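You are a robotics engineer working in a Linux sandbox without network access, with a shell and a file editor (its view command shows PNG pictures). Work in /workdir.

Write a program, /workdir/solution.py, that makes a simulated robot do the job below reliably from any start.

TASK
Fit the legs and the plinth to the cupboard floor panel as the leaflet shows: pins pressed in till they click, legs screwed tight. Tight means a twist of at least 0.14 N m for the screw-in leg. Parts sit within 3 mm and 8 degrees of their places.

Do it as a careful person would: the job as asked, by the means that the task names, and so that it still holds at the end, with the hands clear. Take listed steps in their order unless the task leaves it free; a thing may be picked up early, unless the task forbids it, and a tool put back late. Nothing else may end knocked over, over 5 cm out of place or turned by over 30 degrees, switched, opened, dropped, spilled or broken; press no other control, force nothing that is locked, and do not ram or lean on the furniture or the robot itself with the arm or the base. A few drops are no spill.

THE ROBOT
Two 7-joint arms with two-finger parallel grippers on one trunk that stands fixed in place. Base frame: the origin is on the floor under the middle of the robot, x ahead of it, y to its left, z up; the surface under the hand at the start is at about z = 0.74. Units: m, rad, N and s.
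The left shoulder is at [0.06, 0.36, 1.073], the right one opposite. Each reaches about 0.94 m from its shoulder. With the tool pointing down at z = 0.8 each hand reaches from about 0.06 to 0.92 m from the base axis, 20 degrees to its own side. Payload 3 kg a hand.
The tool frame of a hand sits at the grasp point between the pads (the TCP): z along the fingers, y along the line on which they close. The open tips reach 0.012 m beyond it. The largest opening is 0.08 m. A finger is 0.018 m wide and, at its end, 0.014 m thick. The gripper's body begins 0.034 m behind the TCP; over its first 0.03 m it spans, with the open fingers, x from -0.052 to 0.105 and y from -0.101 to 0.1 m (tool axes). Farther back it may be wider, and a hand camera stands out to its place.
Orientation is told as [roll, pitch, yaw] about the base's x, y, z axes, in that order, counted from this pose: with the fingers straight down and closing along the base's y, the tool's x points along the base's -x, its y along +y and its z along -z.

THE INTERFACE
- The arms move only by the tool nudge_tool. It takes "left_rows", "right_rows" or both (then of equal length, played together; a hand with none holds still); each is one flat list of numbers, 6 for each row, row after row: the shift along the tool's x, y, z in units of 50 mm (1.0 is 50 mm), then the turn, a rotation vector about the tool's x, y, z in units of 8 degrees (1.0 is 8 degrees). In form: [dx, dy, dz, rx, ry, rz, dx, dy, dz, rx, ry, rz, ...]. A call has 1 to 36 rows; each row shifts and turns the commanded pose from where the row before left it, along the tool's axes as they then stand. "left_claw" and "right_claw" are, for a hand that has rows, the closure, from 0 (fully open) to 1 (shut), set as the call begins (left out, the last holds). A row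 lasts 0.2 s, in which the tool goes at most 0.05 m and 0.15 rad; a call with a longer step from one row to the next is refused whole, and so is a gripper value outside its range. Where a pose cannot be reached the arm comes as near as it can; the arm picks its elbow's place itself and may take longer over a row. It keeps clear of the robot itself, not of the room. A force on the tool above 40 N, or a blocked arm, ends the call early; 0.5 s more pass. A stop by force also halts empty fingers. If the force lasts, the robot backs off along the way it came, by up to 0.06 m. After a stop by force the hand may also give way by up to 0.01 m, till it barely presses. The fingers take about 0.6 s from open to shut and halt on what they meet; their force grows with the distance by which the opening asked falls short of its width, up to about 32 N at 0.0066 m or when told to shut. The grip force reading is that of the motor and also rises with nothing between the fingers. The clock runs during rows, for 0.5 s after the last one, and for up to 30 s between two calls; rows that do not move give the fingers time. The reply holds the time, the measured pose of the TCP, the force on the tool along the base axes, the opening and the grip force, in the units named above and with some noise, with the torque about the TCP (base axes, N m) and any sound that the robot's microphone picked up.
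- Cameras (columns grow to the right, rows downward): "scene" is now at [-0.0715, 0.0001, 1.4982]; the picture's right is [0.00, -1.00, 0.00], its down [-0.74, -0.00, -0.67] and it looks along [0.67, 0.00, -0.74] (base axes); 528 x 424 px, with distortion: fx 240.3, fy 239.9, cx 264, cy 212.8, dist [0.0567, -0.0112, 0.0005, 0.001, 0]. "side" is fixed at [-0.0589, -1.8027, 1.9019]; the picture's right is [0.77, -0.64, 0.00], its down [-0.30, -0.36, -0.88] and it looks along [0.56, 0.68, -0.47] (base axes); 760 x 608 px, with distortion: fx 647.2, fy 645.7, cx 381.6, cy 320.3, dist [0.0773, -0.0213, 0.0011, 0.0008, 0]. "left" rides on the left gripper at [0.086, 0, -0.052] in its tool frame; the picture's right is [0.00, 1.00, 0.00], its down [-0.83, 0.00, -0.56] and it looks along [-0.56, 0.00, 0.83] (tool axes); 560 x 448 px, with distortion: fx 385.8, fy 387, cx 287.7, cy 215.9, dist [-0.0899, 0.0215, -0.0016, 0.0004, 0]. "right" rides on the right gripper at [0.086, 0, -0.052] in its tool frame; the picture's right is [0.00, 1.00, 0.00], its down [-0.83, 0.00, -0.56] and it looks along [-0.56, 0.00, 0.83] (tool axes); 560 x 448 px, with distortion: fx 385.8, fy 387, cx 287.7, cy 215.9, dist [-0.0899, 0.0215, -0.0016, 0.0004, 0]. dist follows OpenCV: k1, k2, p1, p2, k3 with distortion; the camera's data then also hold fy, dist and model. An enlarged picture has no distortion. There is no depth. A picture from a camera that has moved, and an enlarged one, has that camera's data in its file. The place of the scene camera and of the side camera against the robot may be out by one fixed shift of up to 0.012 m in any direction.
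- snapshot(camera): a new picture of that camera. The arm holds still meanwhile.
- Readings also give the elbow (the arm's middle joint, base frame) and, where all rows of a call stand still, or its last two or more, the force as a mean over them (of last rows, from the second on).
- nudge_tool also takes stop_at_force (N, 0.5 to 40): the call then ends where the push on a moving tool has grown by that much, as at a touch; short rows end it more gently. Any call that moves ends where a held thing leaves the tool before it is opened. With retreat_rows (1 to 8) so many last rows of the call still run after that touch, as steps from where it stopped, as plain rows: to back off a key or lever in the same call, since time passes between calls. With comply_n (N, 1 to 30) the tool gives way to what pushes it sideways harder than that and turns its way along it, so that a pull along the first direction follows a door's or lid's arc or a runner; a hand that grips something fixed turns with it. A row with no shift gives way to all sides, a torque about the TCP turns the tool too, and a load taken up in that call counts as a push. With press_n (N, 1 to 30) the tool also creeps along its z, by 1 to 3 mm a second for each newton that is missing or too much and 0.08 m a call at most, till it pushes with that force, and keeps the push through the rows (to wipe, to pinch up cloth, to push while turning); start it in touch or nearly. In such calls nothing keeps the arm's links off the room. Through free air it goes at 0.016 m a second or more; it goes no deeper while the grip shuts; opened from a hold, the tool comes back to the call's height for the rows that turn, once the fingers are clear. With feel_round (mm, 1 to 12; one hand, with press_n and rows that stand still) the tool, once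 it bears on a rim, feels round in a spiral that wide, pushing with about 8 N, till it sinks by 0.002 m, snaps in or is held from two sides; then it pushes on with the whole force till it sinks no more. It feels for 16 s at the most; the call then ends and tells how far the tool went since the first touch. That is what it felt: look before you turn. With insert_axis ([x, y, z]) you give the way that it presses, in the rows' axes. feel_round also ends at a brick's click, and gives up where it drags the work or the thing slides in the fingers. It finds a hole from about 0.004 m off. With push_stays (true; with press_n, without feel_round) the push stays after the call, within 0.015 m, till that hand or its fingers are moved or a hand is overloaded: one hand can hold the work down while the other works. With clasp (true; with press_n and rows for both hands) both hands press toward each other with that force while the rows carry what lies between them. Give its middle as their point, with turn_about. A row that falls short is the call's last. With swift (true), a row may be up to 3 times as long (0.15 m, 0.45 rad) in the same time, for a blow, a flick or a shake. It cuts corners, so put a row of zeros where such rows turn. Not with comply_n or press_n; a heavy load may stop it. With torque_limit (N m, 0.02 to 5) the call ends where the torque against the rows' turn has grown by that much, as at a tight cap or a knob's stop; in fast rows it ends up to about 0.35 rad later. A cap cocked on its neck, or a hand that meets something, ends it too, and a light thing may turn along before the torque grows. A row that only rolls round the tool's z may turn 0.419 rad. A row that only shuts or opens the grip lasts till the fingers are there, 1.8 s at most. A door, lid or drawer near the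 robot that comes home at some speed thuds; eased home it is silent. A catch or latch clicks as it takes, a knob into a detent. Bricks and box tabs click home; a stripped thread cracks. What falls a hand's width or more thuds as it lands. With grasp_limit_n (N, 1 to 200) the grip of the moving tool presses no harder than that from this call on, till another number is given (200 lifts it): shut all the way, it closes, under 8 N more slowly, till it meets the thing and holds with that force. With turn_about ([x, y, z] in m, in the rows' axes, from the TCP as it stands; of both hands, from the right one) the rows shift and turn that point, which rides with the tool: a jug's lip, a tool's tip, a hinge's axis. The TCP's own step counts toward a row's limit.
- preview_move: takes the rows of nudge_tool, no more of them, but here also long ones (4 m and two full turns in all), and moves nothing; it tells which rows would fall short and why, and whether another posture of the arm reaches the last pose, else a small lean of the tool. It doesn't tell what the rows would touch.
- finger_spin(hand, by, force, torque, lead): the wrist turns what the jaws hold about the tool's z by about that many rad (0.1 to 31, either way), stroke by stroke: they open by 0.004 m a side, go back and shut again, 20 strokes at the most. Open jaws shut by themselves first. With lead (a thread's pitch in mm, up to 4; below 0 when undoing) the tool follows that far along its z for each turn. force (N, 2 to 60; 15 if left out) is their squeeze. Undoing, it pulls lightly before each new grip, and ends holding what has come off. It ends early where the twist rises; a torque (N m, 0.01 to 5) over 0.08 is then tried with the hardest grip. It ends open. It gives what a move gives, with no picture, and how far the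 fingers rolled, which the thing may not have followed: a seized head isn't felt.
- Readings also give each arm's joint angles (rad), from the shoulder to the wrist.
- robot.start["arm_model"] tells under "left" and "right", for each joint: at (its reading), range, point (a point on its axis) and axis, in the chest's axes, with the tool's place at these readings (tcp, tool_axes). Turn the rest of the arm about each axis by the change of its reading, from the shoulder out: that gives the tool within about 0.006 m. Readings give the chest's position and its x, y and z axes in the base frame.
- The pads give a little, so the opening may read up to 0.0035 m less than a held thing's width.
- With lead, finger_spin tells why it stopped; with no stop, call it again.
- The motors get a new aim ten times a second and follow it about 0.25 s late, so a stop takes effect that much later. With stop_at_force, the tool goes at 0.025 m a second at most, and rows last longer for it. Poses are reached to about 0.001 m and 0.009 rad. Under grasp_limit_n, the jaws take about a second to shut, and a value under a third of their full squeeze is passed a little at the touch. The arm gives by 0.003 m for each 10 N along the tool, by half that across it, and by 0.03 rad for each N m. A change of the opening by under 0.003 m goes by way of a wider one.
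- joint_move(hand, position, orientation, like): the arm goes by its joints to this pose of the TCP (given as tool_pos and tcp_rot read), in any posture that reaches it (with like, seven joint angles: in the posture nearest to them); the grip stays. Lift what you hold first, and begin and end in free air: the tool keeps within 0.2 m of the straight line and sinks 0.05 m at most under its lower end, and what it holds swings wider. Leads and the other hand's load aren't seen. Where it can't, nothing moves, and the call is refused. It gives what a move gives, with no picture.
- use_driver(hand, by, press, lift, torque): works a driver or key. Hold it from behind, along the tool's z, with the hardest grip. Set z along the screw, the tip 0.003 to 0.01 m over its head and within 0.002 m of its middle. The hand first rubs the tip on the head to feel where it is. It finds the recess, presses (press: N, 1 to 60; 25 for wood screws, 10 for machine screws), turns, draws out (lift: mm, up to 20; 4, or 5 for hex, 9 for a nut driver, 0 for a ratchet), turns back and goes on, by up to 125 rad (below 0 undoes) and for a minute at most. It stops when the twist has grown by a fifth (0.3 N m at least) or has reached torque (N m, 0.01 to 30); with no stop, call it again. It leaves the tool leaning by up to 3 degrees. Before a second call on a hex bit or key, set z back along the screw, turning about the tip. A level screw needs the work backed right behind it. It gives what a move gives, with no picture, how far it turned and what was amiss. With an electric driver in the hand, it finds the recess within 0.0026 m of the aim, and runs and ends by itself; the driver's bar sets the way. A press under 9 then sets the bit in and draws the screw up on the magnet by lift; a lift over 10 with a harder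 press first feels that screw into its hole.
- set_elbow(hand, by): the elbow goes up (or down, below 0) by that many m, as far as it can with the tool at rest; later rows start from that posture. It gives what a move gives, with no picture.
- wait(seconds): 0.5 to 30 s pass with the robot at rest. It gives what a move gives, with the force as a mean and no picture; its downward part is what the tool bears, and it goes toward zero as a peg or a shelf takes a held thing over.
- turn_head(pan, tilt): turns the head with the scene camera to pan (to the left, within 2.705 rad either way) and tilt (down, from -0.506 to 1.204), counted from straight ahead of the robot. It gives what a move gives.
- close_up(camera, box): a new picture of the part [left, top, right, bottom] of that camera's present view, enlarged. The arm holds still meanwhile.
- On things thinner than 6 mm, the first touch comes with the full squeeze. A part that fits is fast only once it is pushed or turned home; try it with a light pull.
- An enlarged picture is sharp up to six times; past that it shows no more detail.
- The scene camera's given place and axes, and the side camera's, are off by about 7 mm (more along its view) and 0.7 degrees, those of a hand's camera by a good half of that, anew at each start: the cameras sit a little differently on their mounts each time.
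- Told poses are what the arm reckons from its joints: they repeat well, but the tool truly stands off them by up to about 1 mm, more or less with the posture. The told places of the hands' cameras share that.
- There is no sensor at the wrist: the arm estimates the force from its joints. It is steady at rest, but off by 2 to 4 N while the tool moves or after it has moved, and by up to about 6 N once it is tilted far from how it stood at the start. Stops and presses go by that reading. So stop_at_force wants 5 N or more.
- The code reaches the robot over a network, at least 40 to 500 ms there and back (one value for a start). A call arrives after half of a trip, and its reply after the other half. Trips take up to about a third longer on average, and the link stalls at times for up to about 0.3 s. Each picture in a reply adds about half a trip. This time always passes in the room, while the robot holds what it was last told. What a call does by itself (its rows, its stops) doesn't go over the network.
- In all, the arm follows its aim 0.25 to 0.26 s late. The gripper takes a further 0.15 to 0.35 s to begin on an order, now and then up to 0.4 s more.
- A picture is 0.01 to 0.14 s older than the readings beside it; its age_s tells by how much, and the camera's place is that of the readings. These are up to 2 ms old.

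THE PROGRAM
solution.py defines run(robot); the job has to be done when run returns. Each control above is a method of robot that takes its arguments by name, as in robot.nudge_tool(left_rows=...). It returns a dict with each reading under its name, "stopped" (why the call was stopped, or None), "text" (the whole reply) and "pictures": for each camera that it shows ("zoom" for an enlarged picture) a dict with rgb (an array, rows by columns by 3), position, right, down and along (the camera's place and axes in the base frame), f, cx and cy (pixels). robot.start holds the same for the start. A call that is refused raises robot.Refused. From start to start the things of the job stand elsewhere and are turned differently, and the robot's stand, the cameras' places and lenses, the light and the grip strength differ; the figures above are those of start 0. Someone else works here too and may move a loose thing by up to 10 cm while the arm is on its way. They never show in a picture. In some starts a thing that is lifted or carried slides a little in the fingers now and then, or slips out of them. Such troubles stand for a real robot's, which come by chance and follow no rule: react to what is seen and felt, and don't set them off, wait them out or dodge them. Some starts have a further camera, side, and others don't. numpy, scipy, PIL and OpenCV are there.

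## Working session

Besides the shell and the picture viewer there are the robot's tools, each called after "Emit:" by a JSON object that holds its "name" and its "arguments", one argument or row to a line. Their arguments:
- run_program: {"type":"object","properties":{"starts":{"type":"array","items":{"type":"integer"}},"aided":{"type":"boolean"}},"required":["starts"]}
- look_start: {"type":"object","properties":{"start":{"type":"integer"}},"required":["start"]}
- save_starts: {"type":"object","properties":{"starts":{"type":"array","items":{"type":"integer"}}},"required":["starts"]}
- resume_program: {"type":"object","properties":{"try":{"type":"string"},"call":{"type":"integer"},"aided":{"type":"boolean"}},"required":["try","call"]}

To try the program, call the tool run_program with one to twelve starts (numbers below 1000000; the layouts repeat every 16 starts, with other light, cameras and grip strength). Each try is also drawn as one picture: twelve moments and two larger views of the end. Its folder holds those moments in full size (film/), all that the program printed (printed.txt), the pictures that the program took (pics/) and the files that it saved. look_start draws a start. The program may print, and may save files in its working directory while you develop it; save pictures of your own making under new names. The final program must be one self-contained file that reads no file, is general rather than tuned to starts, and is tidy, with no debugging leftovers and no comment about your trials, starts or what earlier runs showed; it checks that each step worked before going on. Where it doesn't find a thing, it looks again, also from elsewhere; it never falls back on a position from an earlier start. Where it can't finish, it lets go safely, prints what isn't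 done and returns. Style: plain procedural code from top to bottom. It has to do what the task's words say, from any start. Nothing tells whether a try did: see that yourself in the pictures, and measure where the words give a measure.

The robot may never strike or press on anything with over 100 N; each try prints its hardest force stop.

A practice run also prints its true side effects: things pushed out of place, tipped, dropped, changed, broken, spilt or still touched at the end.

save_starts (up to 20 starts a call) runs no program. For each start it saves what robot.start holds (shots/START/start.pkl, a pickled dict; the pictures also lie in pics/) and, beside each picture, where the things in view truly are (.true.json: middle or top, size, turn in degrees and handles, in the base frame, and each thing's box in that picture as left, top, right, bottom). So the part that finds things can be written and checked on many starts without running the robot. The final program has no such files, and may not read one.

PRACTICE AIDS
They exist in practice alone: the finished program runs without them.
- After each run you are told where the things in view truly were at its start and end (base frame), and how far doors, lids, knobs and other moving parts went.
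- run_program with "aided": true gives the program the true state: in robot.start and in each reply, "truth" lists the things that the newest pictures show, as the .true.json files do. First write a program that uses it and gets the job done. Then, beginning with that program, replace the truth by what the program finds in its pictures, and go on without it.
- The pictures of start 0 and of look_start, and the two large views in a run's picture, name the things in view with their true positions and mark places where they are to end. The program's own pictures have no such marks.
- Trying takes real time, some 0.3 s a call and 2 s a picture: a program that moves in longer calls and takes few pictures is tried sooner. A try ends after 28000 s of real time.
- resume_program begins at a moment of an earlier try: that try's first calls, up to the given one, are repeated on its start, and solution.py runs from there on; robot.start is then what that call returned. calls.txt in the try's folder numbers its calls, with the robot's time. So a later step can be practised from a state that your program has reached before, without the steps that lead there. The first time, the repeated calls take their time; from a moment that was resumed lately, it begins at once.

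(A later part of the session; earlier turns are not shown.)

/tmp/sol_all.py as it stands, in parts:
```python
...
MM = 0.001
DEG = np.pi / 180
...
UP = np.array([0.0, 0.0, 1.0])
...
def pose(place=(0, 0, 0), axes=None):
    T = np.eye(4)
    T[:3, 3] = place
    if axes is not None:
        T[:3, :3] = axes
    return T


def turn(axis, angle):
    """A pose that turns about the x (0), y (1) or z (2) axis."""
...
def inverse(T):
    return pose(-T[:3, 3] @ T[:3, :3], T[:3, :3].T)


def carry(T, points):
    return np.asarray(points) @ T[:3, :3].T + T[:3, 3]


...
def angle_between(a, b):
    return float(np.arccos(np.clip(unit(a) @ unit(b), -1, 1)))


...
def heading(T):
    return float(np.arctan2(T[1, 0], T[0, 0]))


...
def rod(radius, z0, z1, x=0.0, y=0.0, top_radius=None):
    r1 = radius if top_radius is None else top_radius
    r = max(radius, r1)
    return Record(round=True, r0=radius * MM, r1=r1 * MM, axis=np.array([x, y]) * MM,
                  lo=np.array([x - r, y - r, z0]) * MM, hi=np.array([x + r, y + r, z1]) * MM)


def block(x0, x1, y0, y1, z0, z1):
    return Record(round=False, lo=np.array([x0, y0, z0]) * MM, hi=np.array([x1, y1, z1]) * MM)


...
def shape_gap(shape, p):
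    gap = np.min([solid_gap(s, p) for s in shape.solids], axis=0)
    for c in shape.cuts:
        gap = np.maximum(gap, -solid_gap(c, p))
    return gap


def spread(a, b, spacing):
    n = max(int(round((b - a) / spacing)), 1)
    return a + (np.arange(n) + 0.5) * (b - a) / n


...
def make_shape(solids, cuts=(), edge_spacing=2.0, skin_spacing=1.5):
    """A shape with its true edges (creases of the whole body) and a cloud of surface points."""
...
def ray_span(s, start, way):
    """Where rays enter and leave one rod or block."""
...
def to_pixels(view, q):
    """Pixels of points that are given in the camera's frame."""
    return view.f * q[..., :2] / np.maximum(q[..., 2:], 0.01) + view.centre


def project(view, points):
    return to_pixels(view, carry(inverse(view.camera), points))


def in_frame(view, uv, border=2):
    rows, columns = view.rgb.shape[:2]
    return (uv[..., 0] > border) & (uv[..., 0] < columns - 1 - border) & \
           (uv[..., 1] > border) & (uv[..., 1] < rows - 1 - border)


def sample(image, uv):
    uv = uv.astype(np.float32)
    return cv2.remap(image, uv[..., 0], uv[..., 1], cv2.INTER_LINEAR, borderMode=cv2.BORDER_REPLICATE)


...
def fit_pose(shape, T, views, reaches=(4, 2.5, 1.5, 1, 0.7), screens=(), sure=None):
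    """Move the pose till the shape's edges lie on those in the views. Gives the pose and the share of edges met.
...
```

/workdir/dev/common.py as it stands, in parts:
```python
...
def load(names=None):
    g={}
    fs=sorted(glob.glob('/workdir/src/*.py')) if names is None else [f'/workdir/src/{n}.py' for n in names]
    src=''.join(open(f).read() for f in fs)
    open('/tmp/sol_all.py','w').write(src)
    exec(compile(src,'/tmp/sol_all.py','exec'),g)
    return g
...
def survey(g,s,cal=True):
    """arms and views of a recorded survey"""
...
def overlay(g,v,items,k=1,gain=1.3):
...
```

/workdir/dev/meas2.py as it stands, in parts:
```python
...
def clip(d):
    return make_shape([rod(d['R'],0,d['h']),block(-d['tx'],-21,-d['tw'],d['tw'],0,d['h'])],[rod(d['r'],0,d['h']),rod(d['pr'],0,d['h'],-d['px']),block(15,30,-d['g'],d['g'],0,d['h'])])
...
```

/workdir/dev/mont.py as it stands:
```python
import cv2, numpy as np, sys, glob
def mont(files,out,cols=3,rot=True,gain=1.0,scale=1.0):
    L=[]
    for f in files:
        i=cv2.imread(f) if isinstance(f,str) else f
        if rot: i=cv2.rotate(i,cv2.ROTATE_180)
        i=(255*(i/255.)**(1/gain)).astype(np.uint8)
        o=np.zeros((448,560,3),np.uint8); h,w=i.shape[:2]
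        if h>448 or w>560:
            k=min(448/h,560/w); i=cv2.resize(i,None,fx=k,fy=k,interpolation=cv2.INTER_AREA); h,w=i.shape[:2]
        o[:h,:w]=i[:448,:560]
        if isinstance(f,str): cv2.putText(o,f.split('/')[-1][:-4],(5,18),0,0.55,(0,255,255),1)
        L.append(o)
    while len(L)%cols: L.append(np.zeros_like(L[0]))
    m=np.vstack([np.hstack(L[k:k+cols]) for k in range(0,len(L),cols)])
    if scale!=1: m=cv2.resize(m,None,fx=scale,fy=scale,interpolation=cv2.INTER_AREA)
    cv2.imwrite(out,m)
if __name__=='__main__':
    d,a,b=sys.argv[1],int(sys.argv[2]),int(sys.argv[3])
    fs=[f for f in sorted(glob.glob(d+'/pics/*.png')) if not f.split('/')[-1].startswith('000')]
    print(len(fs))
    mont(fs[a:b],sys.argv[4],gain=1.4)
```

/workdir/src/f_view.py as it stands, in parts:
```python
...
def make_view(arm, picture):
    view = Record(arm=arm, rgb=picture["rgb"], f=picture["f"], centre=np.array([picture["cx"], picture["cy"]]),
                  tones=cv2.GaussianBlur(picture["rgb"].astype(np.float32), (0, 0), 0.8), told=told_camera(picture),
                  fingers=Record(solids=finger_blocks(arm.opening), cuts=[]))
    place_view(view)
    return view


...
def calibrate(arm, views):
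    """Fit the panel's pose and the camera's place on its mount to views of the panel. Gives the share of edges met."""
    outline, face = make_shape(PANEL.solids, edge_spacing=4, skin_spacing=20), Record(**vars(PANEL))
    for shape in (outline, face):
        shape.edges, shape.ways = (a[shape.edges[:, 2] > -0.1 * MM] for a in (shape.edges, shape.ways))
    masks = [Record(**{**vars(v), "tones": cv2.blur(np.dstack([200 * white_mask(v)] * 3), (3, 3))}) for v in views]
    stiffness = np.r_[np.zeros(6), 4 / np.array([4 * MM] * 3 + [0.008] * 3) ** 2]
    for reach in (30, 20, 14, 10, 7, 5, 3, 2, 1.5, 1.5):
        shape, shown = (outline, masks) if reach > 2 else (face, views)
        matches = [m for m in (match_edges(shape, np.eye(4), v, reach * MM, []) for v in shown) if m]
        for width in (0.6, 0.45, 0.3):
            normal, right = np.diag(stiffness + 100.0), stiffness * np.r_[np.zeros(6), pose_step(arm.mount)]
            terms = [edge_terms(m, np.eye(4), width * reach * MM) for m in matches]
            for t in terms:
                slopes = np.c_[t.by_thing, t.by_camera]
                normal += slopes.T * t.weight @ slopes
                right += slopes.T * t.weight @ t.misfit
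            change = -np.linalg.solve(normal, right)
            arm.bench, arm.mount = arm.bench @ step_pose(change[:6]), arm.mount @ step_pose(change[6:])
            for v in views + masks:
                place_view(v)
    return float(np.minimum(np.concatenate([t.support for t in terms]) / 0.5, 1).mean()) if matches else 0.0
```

View /workdir/v/sv.png

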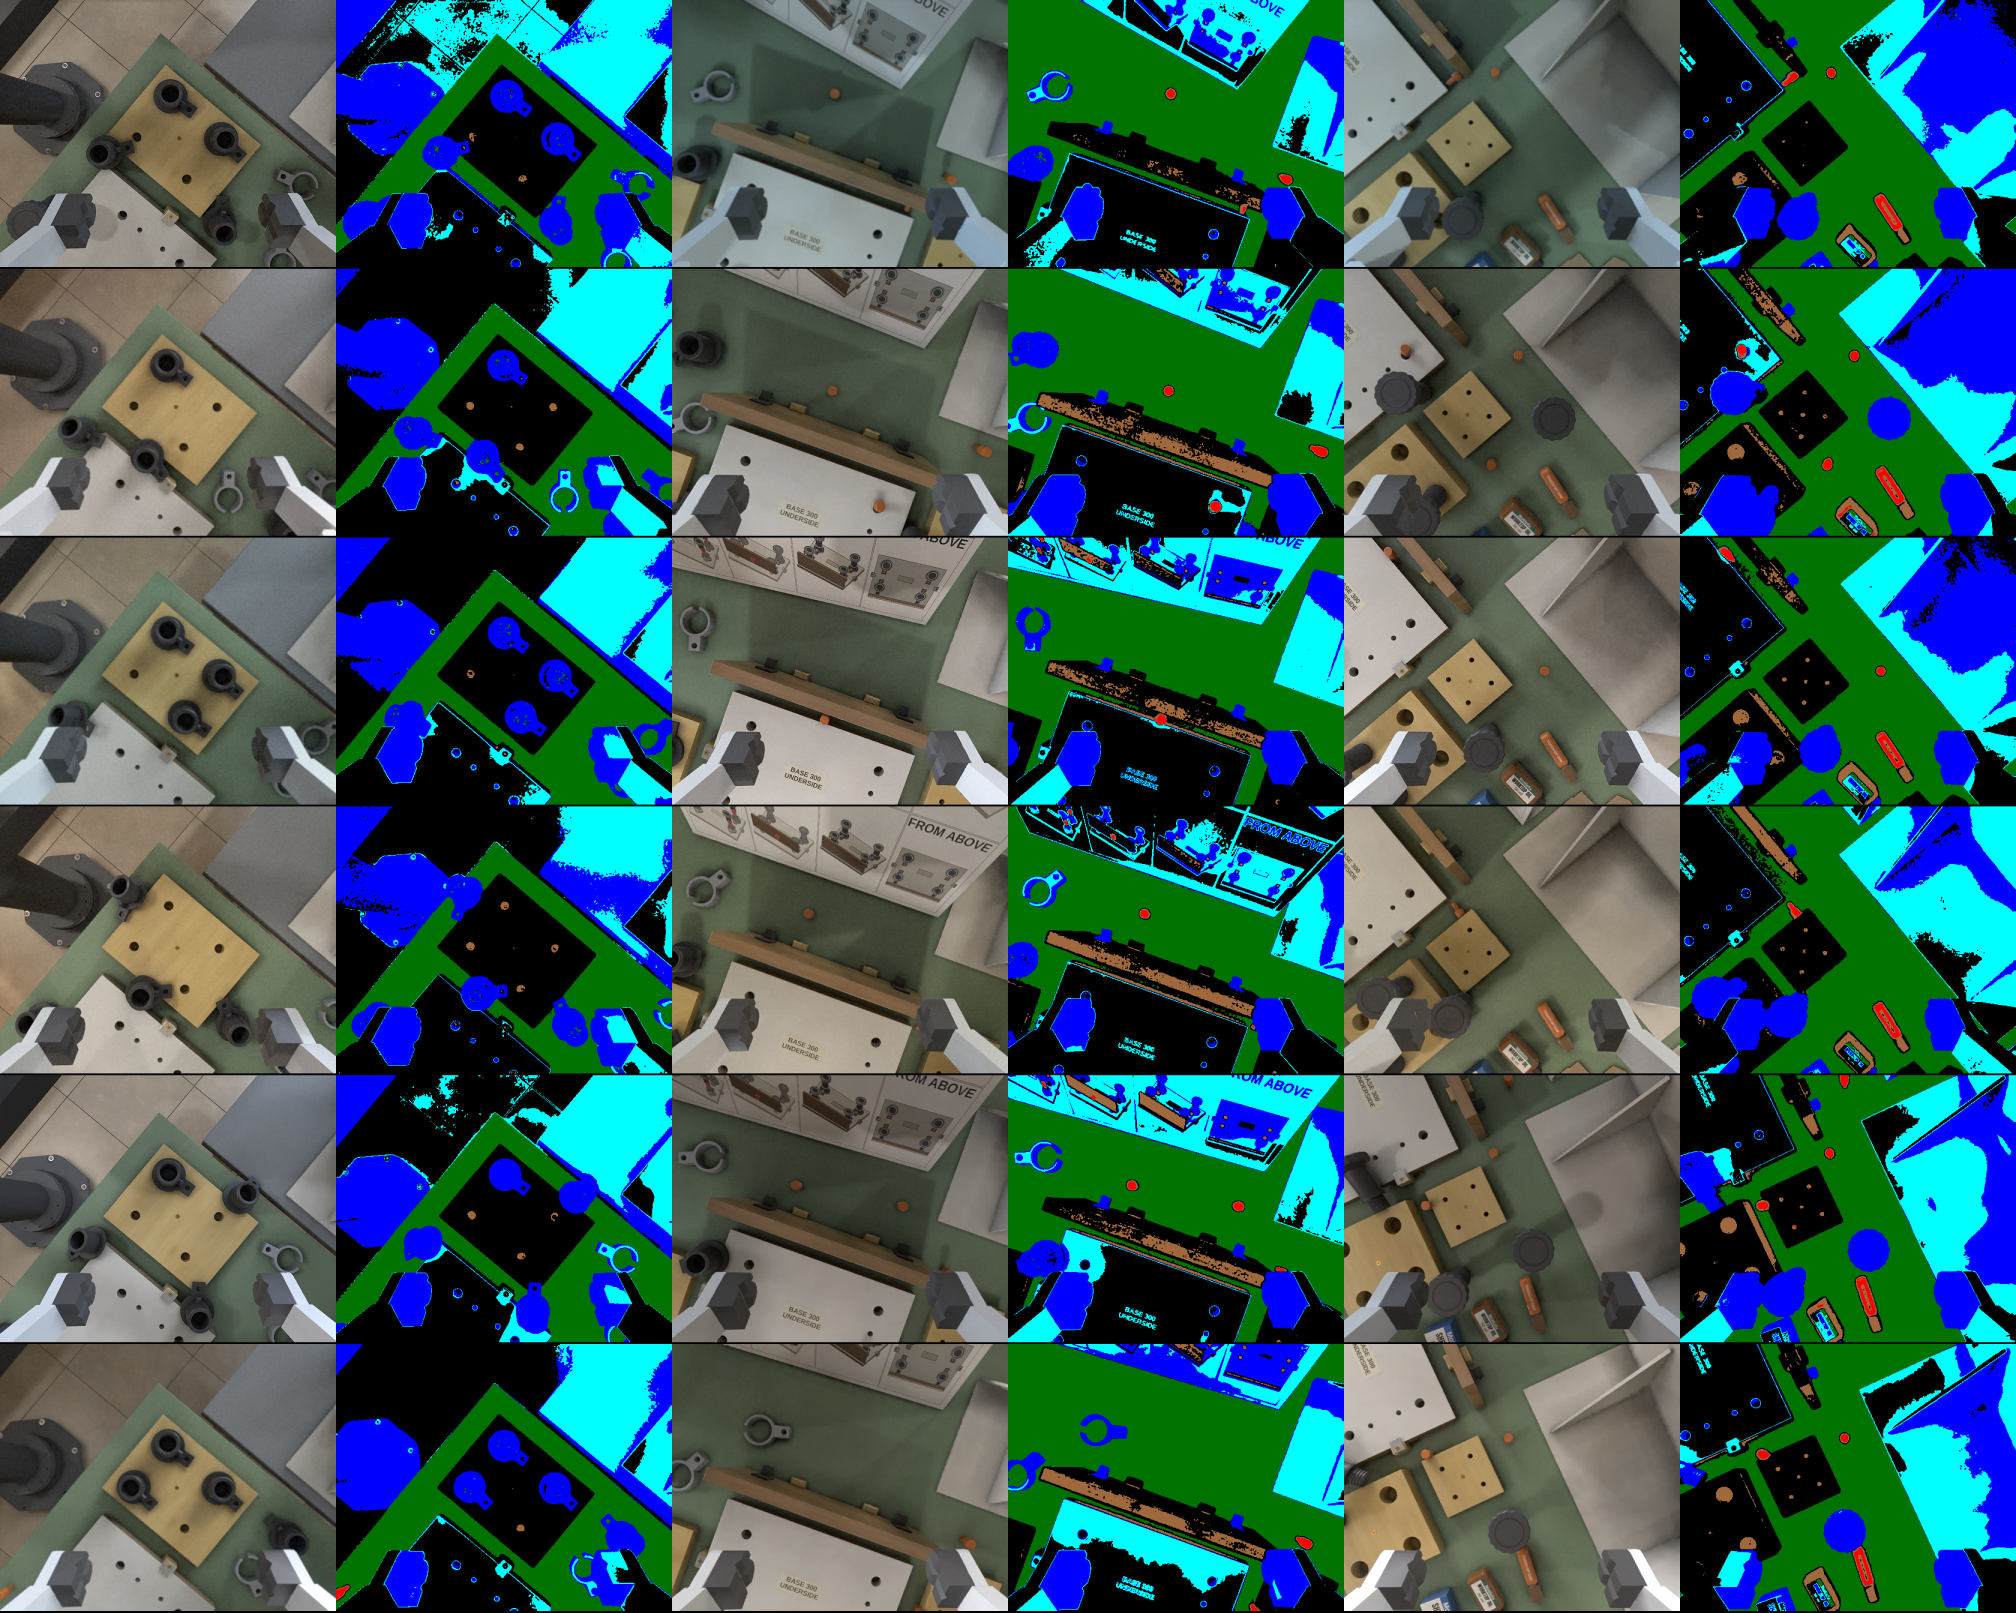

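```bash
cd /workdir; cat > src/e_parts.py <<'E'
# ---------------------------------------------------------------- the parts, the bench and the hand
# The bench frame lies on the panel's top, in the middle of its holes: x away from the robot, y to its left.

def orientations(steepest, step, yaws):
    """Rotations that lean the z axis by up to that much in all directions, each with so many turns about it."""
    rings = [(lean, spread(0, 2 * np.pi, step * DEG / max(np.sin(lean), 0.01)))
             for lean in np.arange(0, steepest + 1, step) * DEG]
    return np.array([(turn(2, way) @ turn(1, lean) @ turn(2, yaw - way))[:3, :3] for lean, ways in rings
                     for way in ways for yaw in np.arange(yaws) * 2 * np.pi / yaws])


def make_kind(name, count, solids, cuts, spacing, **facts):
    """A kind of part. core: a ball inside it (x, y, z, radius in mm). turns: how it may lie."""
    kind = make_shape(solids, cuts, edge_spacing=spacing, skin_spacing=spacing)
    vars(kind).update(facts, name=name, count=count)
    return kind


SOCKET = make_kind(
    "socket", 4, [rod(27.8, 0, 4.3), rod(19, 4.3, 32), rod(19, 32, 33, top_radius=18), rod(7, -12, 0),
                  block(20, 46.6, -10.8, 10.8, 0, 4.3), block(17, 25.6, -4.5, 4.5, 1, 15.4)],
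    [rod(13.5, 8, 33), rod(4.5, 0, 4.3, 37)], 2.0,
    colour="dark", core=(0, 0, 16, 14), cell=4 * MM, turns=orientations(180, 18, 18), round=False)
PIN = make_kind(
    "pin", 4, [rod(6.95, 0, 11.6), rod(3.8, -16, 0)], [], 1.0,
    colour="orange", core=(0, 0, 5.8, 3), cell=2.5 * MM, turns=orientations(180, 15, 1), round=True)
CLIP = make_kind(
    "clip", 2, [rod(23.7, 0, 13.2), block(-46, -21, -8.9, 8.9, 0, 13.2)],
    [rod(19.65, 0, 13.2), rod(4.25, 0, 13.2, -38), block(15, 30, -5.1, 5.1, 0, 13.2)], 2.0,
    colour="grey", core=(-27, 0, 6.6, 3), cell=3 * MM, turns=orientations(45, 15, 48), round=False)
LEG = make_kind(
    "leg", 4, [rod(27.1, 56, 66.5), rod(15.9, 2, 56), rod(17.3, 0, 2), rod(10.5, -21.5, 0)],
    [rod(19.5, 66, 66.5)], 2.5,
    colour="dark", core=(0, 0, 35, 13), cell=4 * MM, turns=orientations(180, 12, 1), round=True)
PLINTH = make_kind(
    "plinth", 1, [block(-16, 0, -148, 148, 0, 98)] +
    [s for y in (105, -105) for s in (block(0, 2, y - 12, y + 12, 22, 52), block(0, 17.5, y - 7, y + 7, 22, 33),
                                      rod(3.2, 10.5, 22, 11.7, y))], [], 4.0,
    colour="wood", core=(-8, 0, 60, 5), cell=6 * MM, turns=orientations(0, 15, 120), round=False)

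SOCKET_HOLES = [(x, y) for x in (61.5, -61.5) for y in (105, -105)]
PIN_HOLES = [(x, y) for x in (24.5, -24.5) for y in (105, -105)]
PANEL = make_shape([block(-136.5, 103.5, -150, 150, -18, 0)],
                   [rod(7.5, -18, 0, *at) for at in SOCKET_HOLES] + [rod(3.9, -18, 0, *at) for at in PIN_HOLES],
                   edge_spacing=6, skin_spacing=20)

# What is fixed round the panel: the three racks, the clamps and the blocks that steady the plinth.
TABLE = -18 * MM
JIG = Record(cuts=[], solids=PANEL.solids + [
    block(-166.5, 38.5, 183, 340, -18, -2), block(-166.5, -6.5, -335, -190, -18, 8),
    block(23.5, 123.5, -290, -190, -18, -2), block(-9.5, 10.5, 141, 162, -18, 4), block(-9.5, 10.5, -162, -141, -18, 4)
] + [block(x, x + 11, y - 12, y + 12, -18, -6) for x in (126, 157) for y in (60, -60)])
WORK_AREA = block(-230, 275, -385, 395, -18, 125)


def finger_blocks(opening):
    """Both fingers in the tool's frame."""
    o = opening / 2 / MM
    return [block(-x, x, *sorted((side * (o + inner), side * (o + outer))), z0, z1) for side in (1, -1)
            for x, inner, outer, z0, z1 in ((9, 0, 14, -7, 12), (10, 4, 20, -16, -7), (10.5, 8, 26, -36, -16))]


E
cat > src/g_find.py <<'E'
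# ---------------------------------------------------------------- finding parts by their colour and outline

def colour_mask(view, colour):
    shade = view.tones / view.arm.white
    value = shade.mean(axis=2)
    r, g, b = (shade / (value[..., None] + 0.04)).transpose(2, 0, 1)
    plain = (g - (r + b) / 2 < 0.08) & (r - b < 0.16)
    return {"dark": plain & (value < 0.55), "grey": plain & (value < 0.8), "orange": r - g > 0.55,
            "wood": (r - g > 0.1) & (r - b > 0.25), "green": (g - (r + b) / 2 > 0.08) & (r - g < -0.05)}[colour]


def ranges(scene, view, uv):
    """How deep in the view the rays through these pixels first meet one of the shapes."""
    rays = np.c_[(uv.reshape(-1, 2) - view.centre) / view.f, np.ones(uv.size // 2)]
    depth = np.full(len(rays), np.inf)
    for shape, T in scene:
        eye = inverse(T) @ view.camera
        start, ways = eye[None, :3, 3], rays @ eye[:3, :3].T
        cuts = [ray_span(c, start, ways) for c in shape.cuts]
        for s in shape.solids:
            enter, leave = ray_span(s, start, ways)
            through = leave - enter - sum(np.maximum(np.minimum(leave, b) - np.maximum(enter, a), 0) for a, b in cuts)
            depth = np.where((through > 0.2 * MM) & (enter > 0), np.minimum(depth, enter), depth)
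    return depth.reshape(uv.shape[:-1])


def centre_of(kind, T):
    return carry(T, kind.middle)


def neighbours(things, kind, T, reach=0.06):
    """The other things that are near enough to hide some of this one."""
    return [(t.kind, t.pose) for t in things if
            np.linalg.norm(centre_of(t.kind, t.pose) - centre_of(kind, T)) < kind.radius + t.kind.radius + reach]


def likeness(kind, T, view, screens):
    """The share of the part that the view shows, and by how much its colour fills the outline more than its rim."""
    uv = project(view, carry(T, kind.skin[::7]))
    pitch = max(np.sqrt(np.prod(np.ptp(uv, axis=0))) / 28, 1.0)
    ticks = [np.arange(a - 5 * pitch, b + 5 * pitch, pitch) for a, b in zip(uv.min(axis=0), uv.max(axis=0))]
    grid = np.stack(np.meshgrid(*ticks), -1)
    if not in_frame(view, grid).any():
        return 0.0, 0.0
    own = ranges([(kind, T)], view, grid)
    covered = own < np.inf
    taken = ranges(list(screens) + [(view.fingers, view.tool)], view, grid) < np.inf
    buried = covered & (ranges([(JIG, np.eye(4))], view, grid) < own)
    usable = in_frame(view, grid) & ~ndimage.binary_dilation(taken | buried)
    rim = ndimage.binary_dilation(covered, iterations=4) & ~ndimage.binary_dilation(covered) & usable
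    if (covered & usable).sum() < 10 or rim.sum() < 10:
        return 0.0, 0.0
    if kind.colour not in view.masks:
        view.masks[kind.colour] = colour_mask(view, kind.colour).astype(np.float32)
    hits = sample(view.masks[kind.colour], grid)
    return (covered & usable).sum() / covered.sum(), hits[covered & usable].mean() - 0.7 * hits[rim].mean()


def rate(kind, T, views, screens):
    """How well a pose explains the views (1 at best), and how many views' worth of it they show."""
    shown, alike = np.array([likeness(kind, T, v, screens) for v in views]).T
    return float(shown ** 2 @ alike / (shown @ shown + 0.02)), float(shown.sum())


def colour_field(kind, views, things, area):
    """On a grid over the area: how far the views deny (0 to 1) that the part's colour, and its core, is there."""
    ticks = [np.arange(a, b, kind.cell, dtype=np.float32) for a, b in zip(area.lo, area.hi)]
    points = np.stack(np.meshgrid(*ticks, indexing="ij"), -1).reshape(-1, 3)
    doubt, votes = np.full((2, len(points)), 0.15, np.float32), np.full(len(points), 0.3, np.float32)
    for view in views:
        mask = cv2.medianBlur(colour_mask(view, kind.colour).astype(np.uint8), 3)
        outside = cv2.distanceTransform(1 - mask, cv2.DIST_L2, 3) - cv2.distanceTransform(mask, cv2.DIST_L2, 3)
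        coarse = np.stack(np.meshgrid(*[np.arange(2, n + 4, 4) for n in mask.shape[::-1]]), -1)
        solid = ndimage.minimum_filter(ranges([(view.fingers, view.tool)], view, coarse), 5)
        solid = np.minimum(solid, ranges([(JIG, np.eye(4))] + [(t.kind, t.pose) for t in things], view, coarse))
        q = carry(inverse(view.camera).astype(np.float32), points)
        uv = to_pixels(view, q)
        shown = np.flatnonzero(in_frame(view, uv))
        (u, v), depth = (uv[shown] + 0.5).astype(int).T, q[shown, 2]
        clear = depth < solid[v // 4, u // 4]
        shown, gap = shown[clear], (outside[v, u] * depth / view.f)[clear]
        doubt[0, shown] += np.clip(gap / (1.5 * kind.cell), 0, 1)
        doubt[1, shown] += np.clip((gap + kind.core[3] * MM) / (1.5 * kind.cell), 0, 1)
        votes[shown] += 1
    return (doubt / votes).reshape(2, *map(len, ticks))


def guesses(kind, views, things, area):
    """Rough poses of the kind in the area, with their scores, the best first."""
    doubt, hollow = colour_field(kind, views, things, area)
    core, margin = np.array(kind.core[:3]) * MM, int(2 * kind.radius / kind.cell) + 4
    doubt = np.pad(doubt, margin, constant_values=0.7)
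    strides = np.array(doubt.strides) // doubt.itemsize
    anchors = np.argwhere(hollow < 0.3)
    anchors = anchors[np.argsort(hollow[tuple(anchors.T)])[:4000]]
    pick = np.random.default_rng(0)
    around = pick.uniform(kind.lo - 3 * kind.cell, kind.hi + 3 * kind.cell, (6000, 3))
    around = around[abs(shape_gap(kind, around) - 2.2 * kind.cell) < 0.5 * kind.cell]
    probes = np.vstack([pick.choice(kind.skin, 90, replace=False), around[:40]]) - core
    weights = np.r_[np.full(90, -2 / 90), np.full(40, 1 / 40)].astype(np.float32)
    places = ((anchors + margin) @ strides)[:, None]
    scores = np.array([doubt.take(places + np.rint(probes @ R.T / kind.cell).astype(int) @ strides) @ weights
                       for R in kind.turns])
    order = np.argsort(-scores, axis=None)[:60000]
    turns, spots = np.unravel_index(order, scores.shape)
    poses = np.tile(np.eye(4), (len(order), 1, 1))
    poses[:, :3, :3] = kind.turns[turns]
    poses[:, :3, 3] = area.lo + anchors[spots] * kind.cell - kind.turns[turns] @ core
    return poses, scores.take(order)


def best_views(kind, T, views, screens, count=5):
    shown = [likeness(kind, T, v, screens)[0] / np.linalg.norm(v.camera[:3, 3] - T[:3, 3]) for v in views]
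    return [views[i] for i in np.argsort(shown)[::-1][:count] if shown[i] > 0]


def refine(kind, starts, views, things):
    """Fit the part from each of the rough poses; gives the best pose and its grade (1 at best)."""
    screens = neighbours(things, kind, starts[0])
    views = best_views(kind, starts[0], views, screens)
    if not views:
        return starts[0], 0.0
    hiding = screens + [(JIG, np.eye(4))]
    fits = [fit_pose(kind, T, views, (5, 3, 1.5), hiding) for T in starts]
    grades = [edges * rate(kind, T, views, screens)[0] for T, edges in fits]
    T, edges = fit_pose(kind, fits[int(np.argmax(grades))][0], views, (2, 1.2, 0.8), hiding)
    return T, edges * rate(kind, T, views, screens)[0]


def find_parts(kind, wanted, views, things, area=WORK_AREA):
    """Up to so many more parts of a kind that the views show in the area, beside the things already known."""
    poses, scores = guesses(kind, views, things, area)
    middles = poses[:, :3, :3] @ kind.middle + poses[:, :3, 3]
    left, found = np.ones(len(poses), bool), []
    for _ in range(wanted + 4):
        if not left.any() or sum(t.grade > 0.5 for t in found) >= wanted:
            break
        group = np.flatnonzero(left & (np.linalg.norm(middles - middles[left.argmax()], axis=1) < 0.6 * kind.radius))
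        left[group], starts, first = False, [], group[0]
        while len(group) and len(starts) < 4 and scores[group[0]] > scores[first] - 0.2:
            starts.append(poses[group[0]])
            agree = (poses[group, :3, :3] * starts[-1][:3, :3]).sum(axis=1)
            group = group[agree[:, 2 if kind.round else 0:].min(axis=1) < np.cos(25 * DEG)]
        T, grade = refine(kind, starts, views, things + found)
        core = carry(T, np.array(kind.core[:3]) * MM)
        if grade > 0.1 and all(shape_gap(t.kind, carry(inverse(t.pose), core)) > 0 for t in things + found):
            found.append(Record(kind=kind, pose=T, grade=grade, goal=None, score=scores[first]))
    return sorted(found, key=lambda t: -t.grade)[:wanted + 4]


E
python - <<'E'
import re
s=open('/workdir/src/f_view.py').read()
s=s.replace("fingers=Record(solids=finger_blocks(arm.opening), cuts=[]))","fingers=Record(solids=finger_blocks(arm.opening), cuts=[]), masks={})")
s=s.replace('''    return float(np.minimum(np.concatenate([t.support for t in terms]) / 0.5, 1).mean()) if matches else 0.0
''','''    spots = np.stack(np.meshgrid(np.linspace(-0.12, 0.09, 15), np.linspace(-0.13, 0.13, 15), 0.0), -1).reshape(1, -1, 3)
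    arm.white = np.median(np.vstack([sample(v.tones, project(v, spots))[in_frame(v, project(v, spots))]
                                     for v in views]), axis=0)
    return float(np.minimum(np.concatenate([t.support for t in terms]) / 0.5, 1).mean()) if matches else 0.0
''')
open('/workdir/src/f_view.py','w').write(s)
E
cat dev/t_cal.py
```

```text
from common import *
g=load();globals().update(g)
out={}
for s in SURVEYS:
    arms,views=survey(g,s,False);out[s]={}
    for h,a in arms.items():
        t0=time.time()
        vs=[v for v in views if v.arm is a]
        T,q=locate_panel(vs[0],0.758)
        a.bench=T
        for v in vs: place_view(v)
        q2=calibrate(a,vs)
        res=[]
        for v in vs: place_view(v)
        for v in vs:
            F,q3=fit_pose(PANEL,np.eye(4),[v],reaches=(1.5,1.5));res.append(np.linalg.norm(F[:2,3])*1000)
        print(s,h[0],'%.2f %.2f'%(q,q2),np.round(pose_step(inverse(T)@a.bench)[[0,1,5]]*1000),np.round(pose_step(a.bench)*1000,1),np.round(pose_step(a.mount)*1000,1),np.round(res,1),'%.1fs'%(time.time()-t0))
        out[s][h]=dict(bench=a.bench,mount=a.mount)
pickle.dump(out,open('/workdir/dev/cals.pkl','wb'))
```

```bash
cd /workdir/dev; sed -i 's/mount=a.mount)/mount=a.mount,white=a.white)/' t_cal.py; export OMP_NUM_THREADS=1 OPENBLAS_NUM_THREADS=1; python t_cal.py | cut -c1-150 | head -6
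cat > t_det.py <<'E'
from common import *
g=load();globals().update(g)
def truths(s,views,a):
    th={}
    for v in views:
        for t in v.truth or []: th[(t['name'],tuple(np.round(t['centre'],2)))]=t
    return list(th.values())
for s in map(int,sys.argv[1:]):
    arms,views=survey(g,s);things=[];T=truths(s,views,arms['left']);print('START',s);allf=[]
    for kind in (PLINTH,LEG,SOCKET,CLIP,PIN):
        t0=time.time();f=find_parts(kind,kind.count,views,things);things+=f[:kind.count]
        line=[]
        for t in f:
            c=carry(arms['left'].bench@t.pose,kind.middle)
            d=min([np.linalg.norm(c-x['centre']) for x in T if kind.name in x['name']]+[9])
            line.append('(%d,%d,%d t%d y%d g%.2f s%.2f e%d)'%(*(t.pose[:3,3]*1000),angle_between(t.pose[:3,2],UP)/DEG,heading(t.pose)/DEG,t.grade,t.score,d*1000))
        print('  %s %.1fs'%(kind.name,time.time()-t0),' '.join(line),flush=True)
    pickle.dump([(t.kind.name,t.pose,t.grade) for t in things],open(f'/tmp/things{s}.pkl','wb'))
    mont([overlay(g,v,[(t.kind,t.pose) for t in things]) for v in views if v.tag in('near','far','farside','nearside')],f'/workdir/v/det{s}.png',cols=3,rot=False)
E
python t_det.py 5
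```

```text
0 l 0.95 0.95 [-1. -2. -1.] [591.4  30.4 758.3   1.2  -1.   -0.5] [-1.4 -0.1 -1.5 -2.1  0.9  0.2] [0.4 0.1 0.2 0.1 0.2 0.2 2.3 0.4] 0.6s
0 r 0.95 0.73 [-2.  3. -0.] [592.3  30.1 757.9   0.8   0.1  -0.3] [-1.2  1.6 -4.4 -1.8  6.  -3.3] [0.3 0.2 0.1 0.6 0.1 0.3 1.6 0.1] 0.7s
1 l 0.86 0.79 [ 3. -1. -1.] [642.2 -20.1 758.4   0.4  -3.   -1.4] [ 2.9  2.  -5.   6.1  1.4  5.9] [0.3 0.3 0.5 0.2 0.1 0.7 2.1 0.7] 0.6s
1 r 0.83 0.82 [ -4.  -3. -33.] [642.8 -19.5 756.9   1.   -3.    1.6] [ 1.9 -0.6 11.3  0.8  1.8  3.4] [0.9 0.2 1.  0.5 0.2 0.4 0.9 0.4] 0.6s
2 l 0.91 0.83 [ 4. -5.  0.] [592.3  30.1 758.7  -1.3  -1.    0.2] [ 2.2  2.3  0.4 -2.1  2.4  1.1] [0.3 0.2 0.2 0.1 0.1 0.1 1.7 0.3] 0.6s
2 r 0.93 0.95 [ 1.  2. -0.] [591.8  30.3 758.3  -1.3  -1.4  -0.4] [ 0.6 -0.9 -2.1 -7.6 -2.9  4.8] [0.1 0.1 0.2 0.5 0.3 0.3 0.1 0.6] 0.7s
START 5
  plinth 2.8s (217,34,-17 t0 y-170 g0.38 s0.33 e12) (-37,-217,-6 t5 y-90 g0.11 s-0.04 e353)
  leg 4.5s (-130,-299,17 t3 y21 g0.36 s0.24 e11) (13,-315,2 t1 y2 g0.34 s0.32 e1) (-68,-168,7 t41 y-29 g0.26 s0.29 e3) (-163,-107,3 t1 y29 g0.19 s0.36 e2) (-133,92,26 t130 y19 g0.11 s0.22 e23)
  socket 7.4s (-195,321,12 t131 y-26 g0.26 s0.29 e18) (-169,10,13 t126 y35 g0.25 s0.35 e4) (-161,104,4 t117 y121 g0.24 s0.31 e6)
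  clip 8.4s (90,236,-17 t0 y106 g0.67 s0.55 e3) (-128,221,8 t33 y175 g0.21 s0.35 e210) (-156,107,10 t28 y157 g0.10 s0.20 e269)
  pin 8.1s (12,-192,-2 t0 y-6 g0.47 s0.57 e2) (104,-301,-2 t2 y10 g0.36 s0.42 e2) (129,-104,-1 t0 y-11 g0.35 s0.48 e2) (190,-204,-10 t92 y-92 g0.23 s0.35 e3)
```

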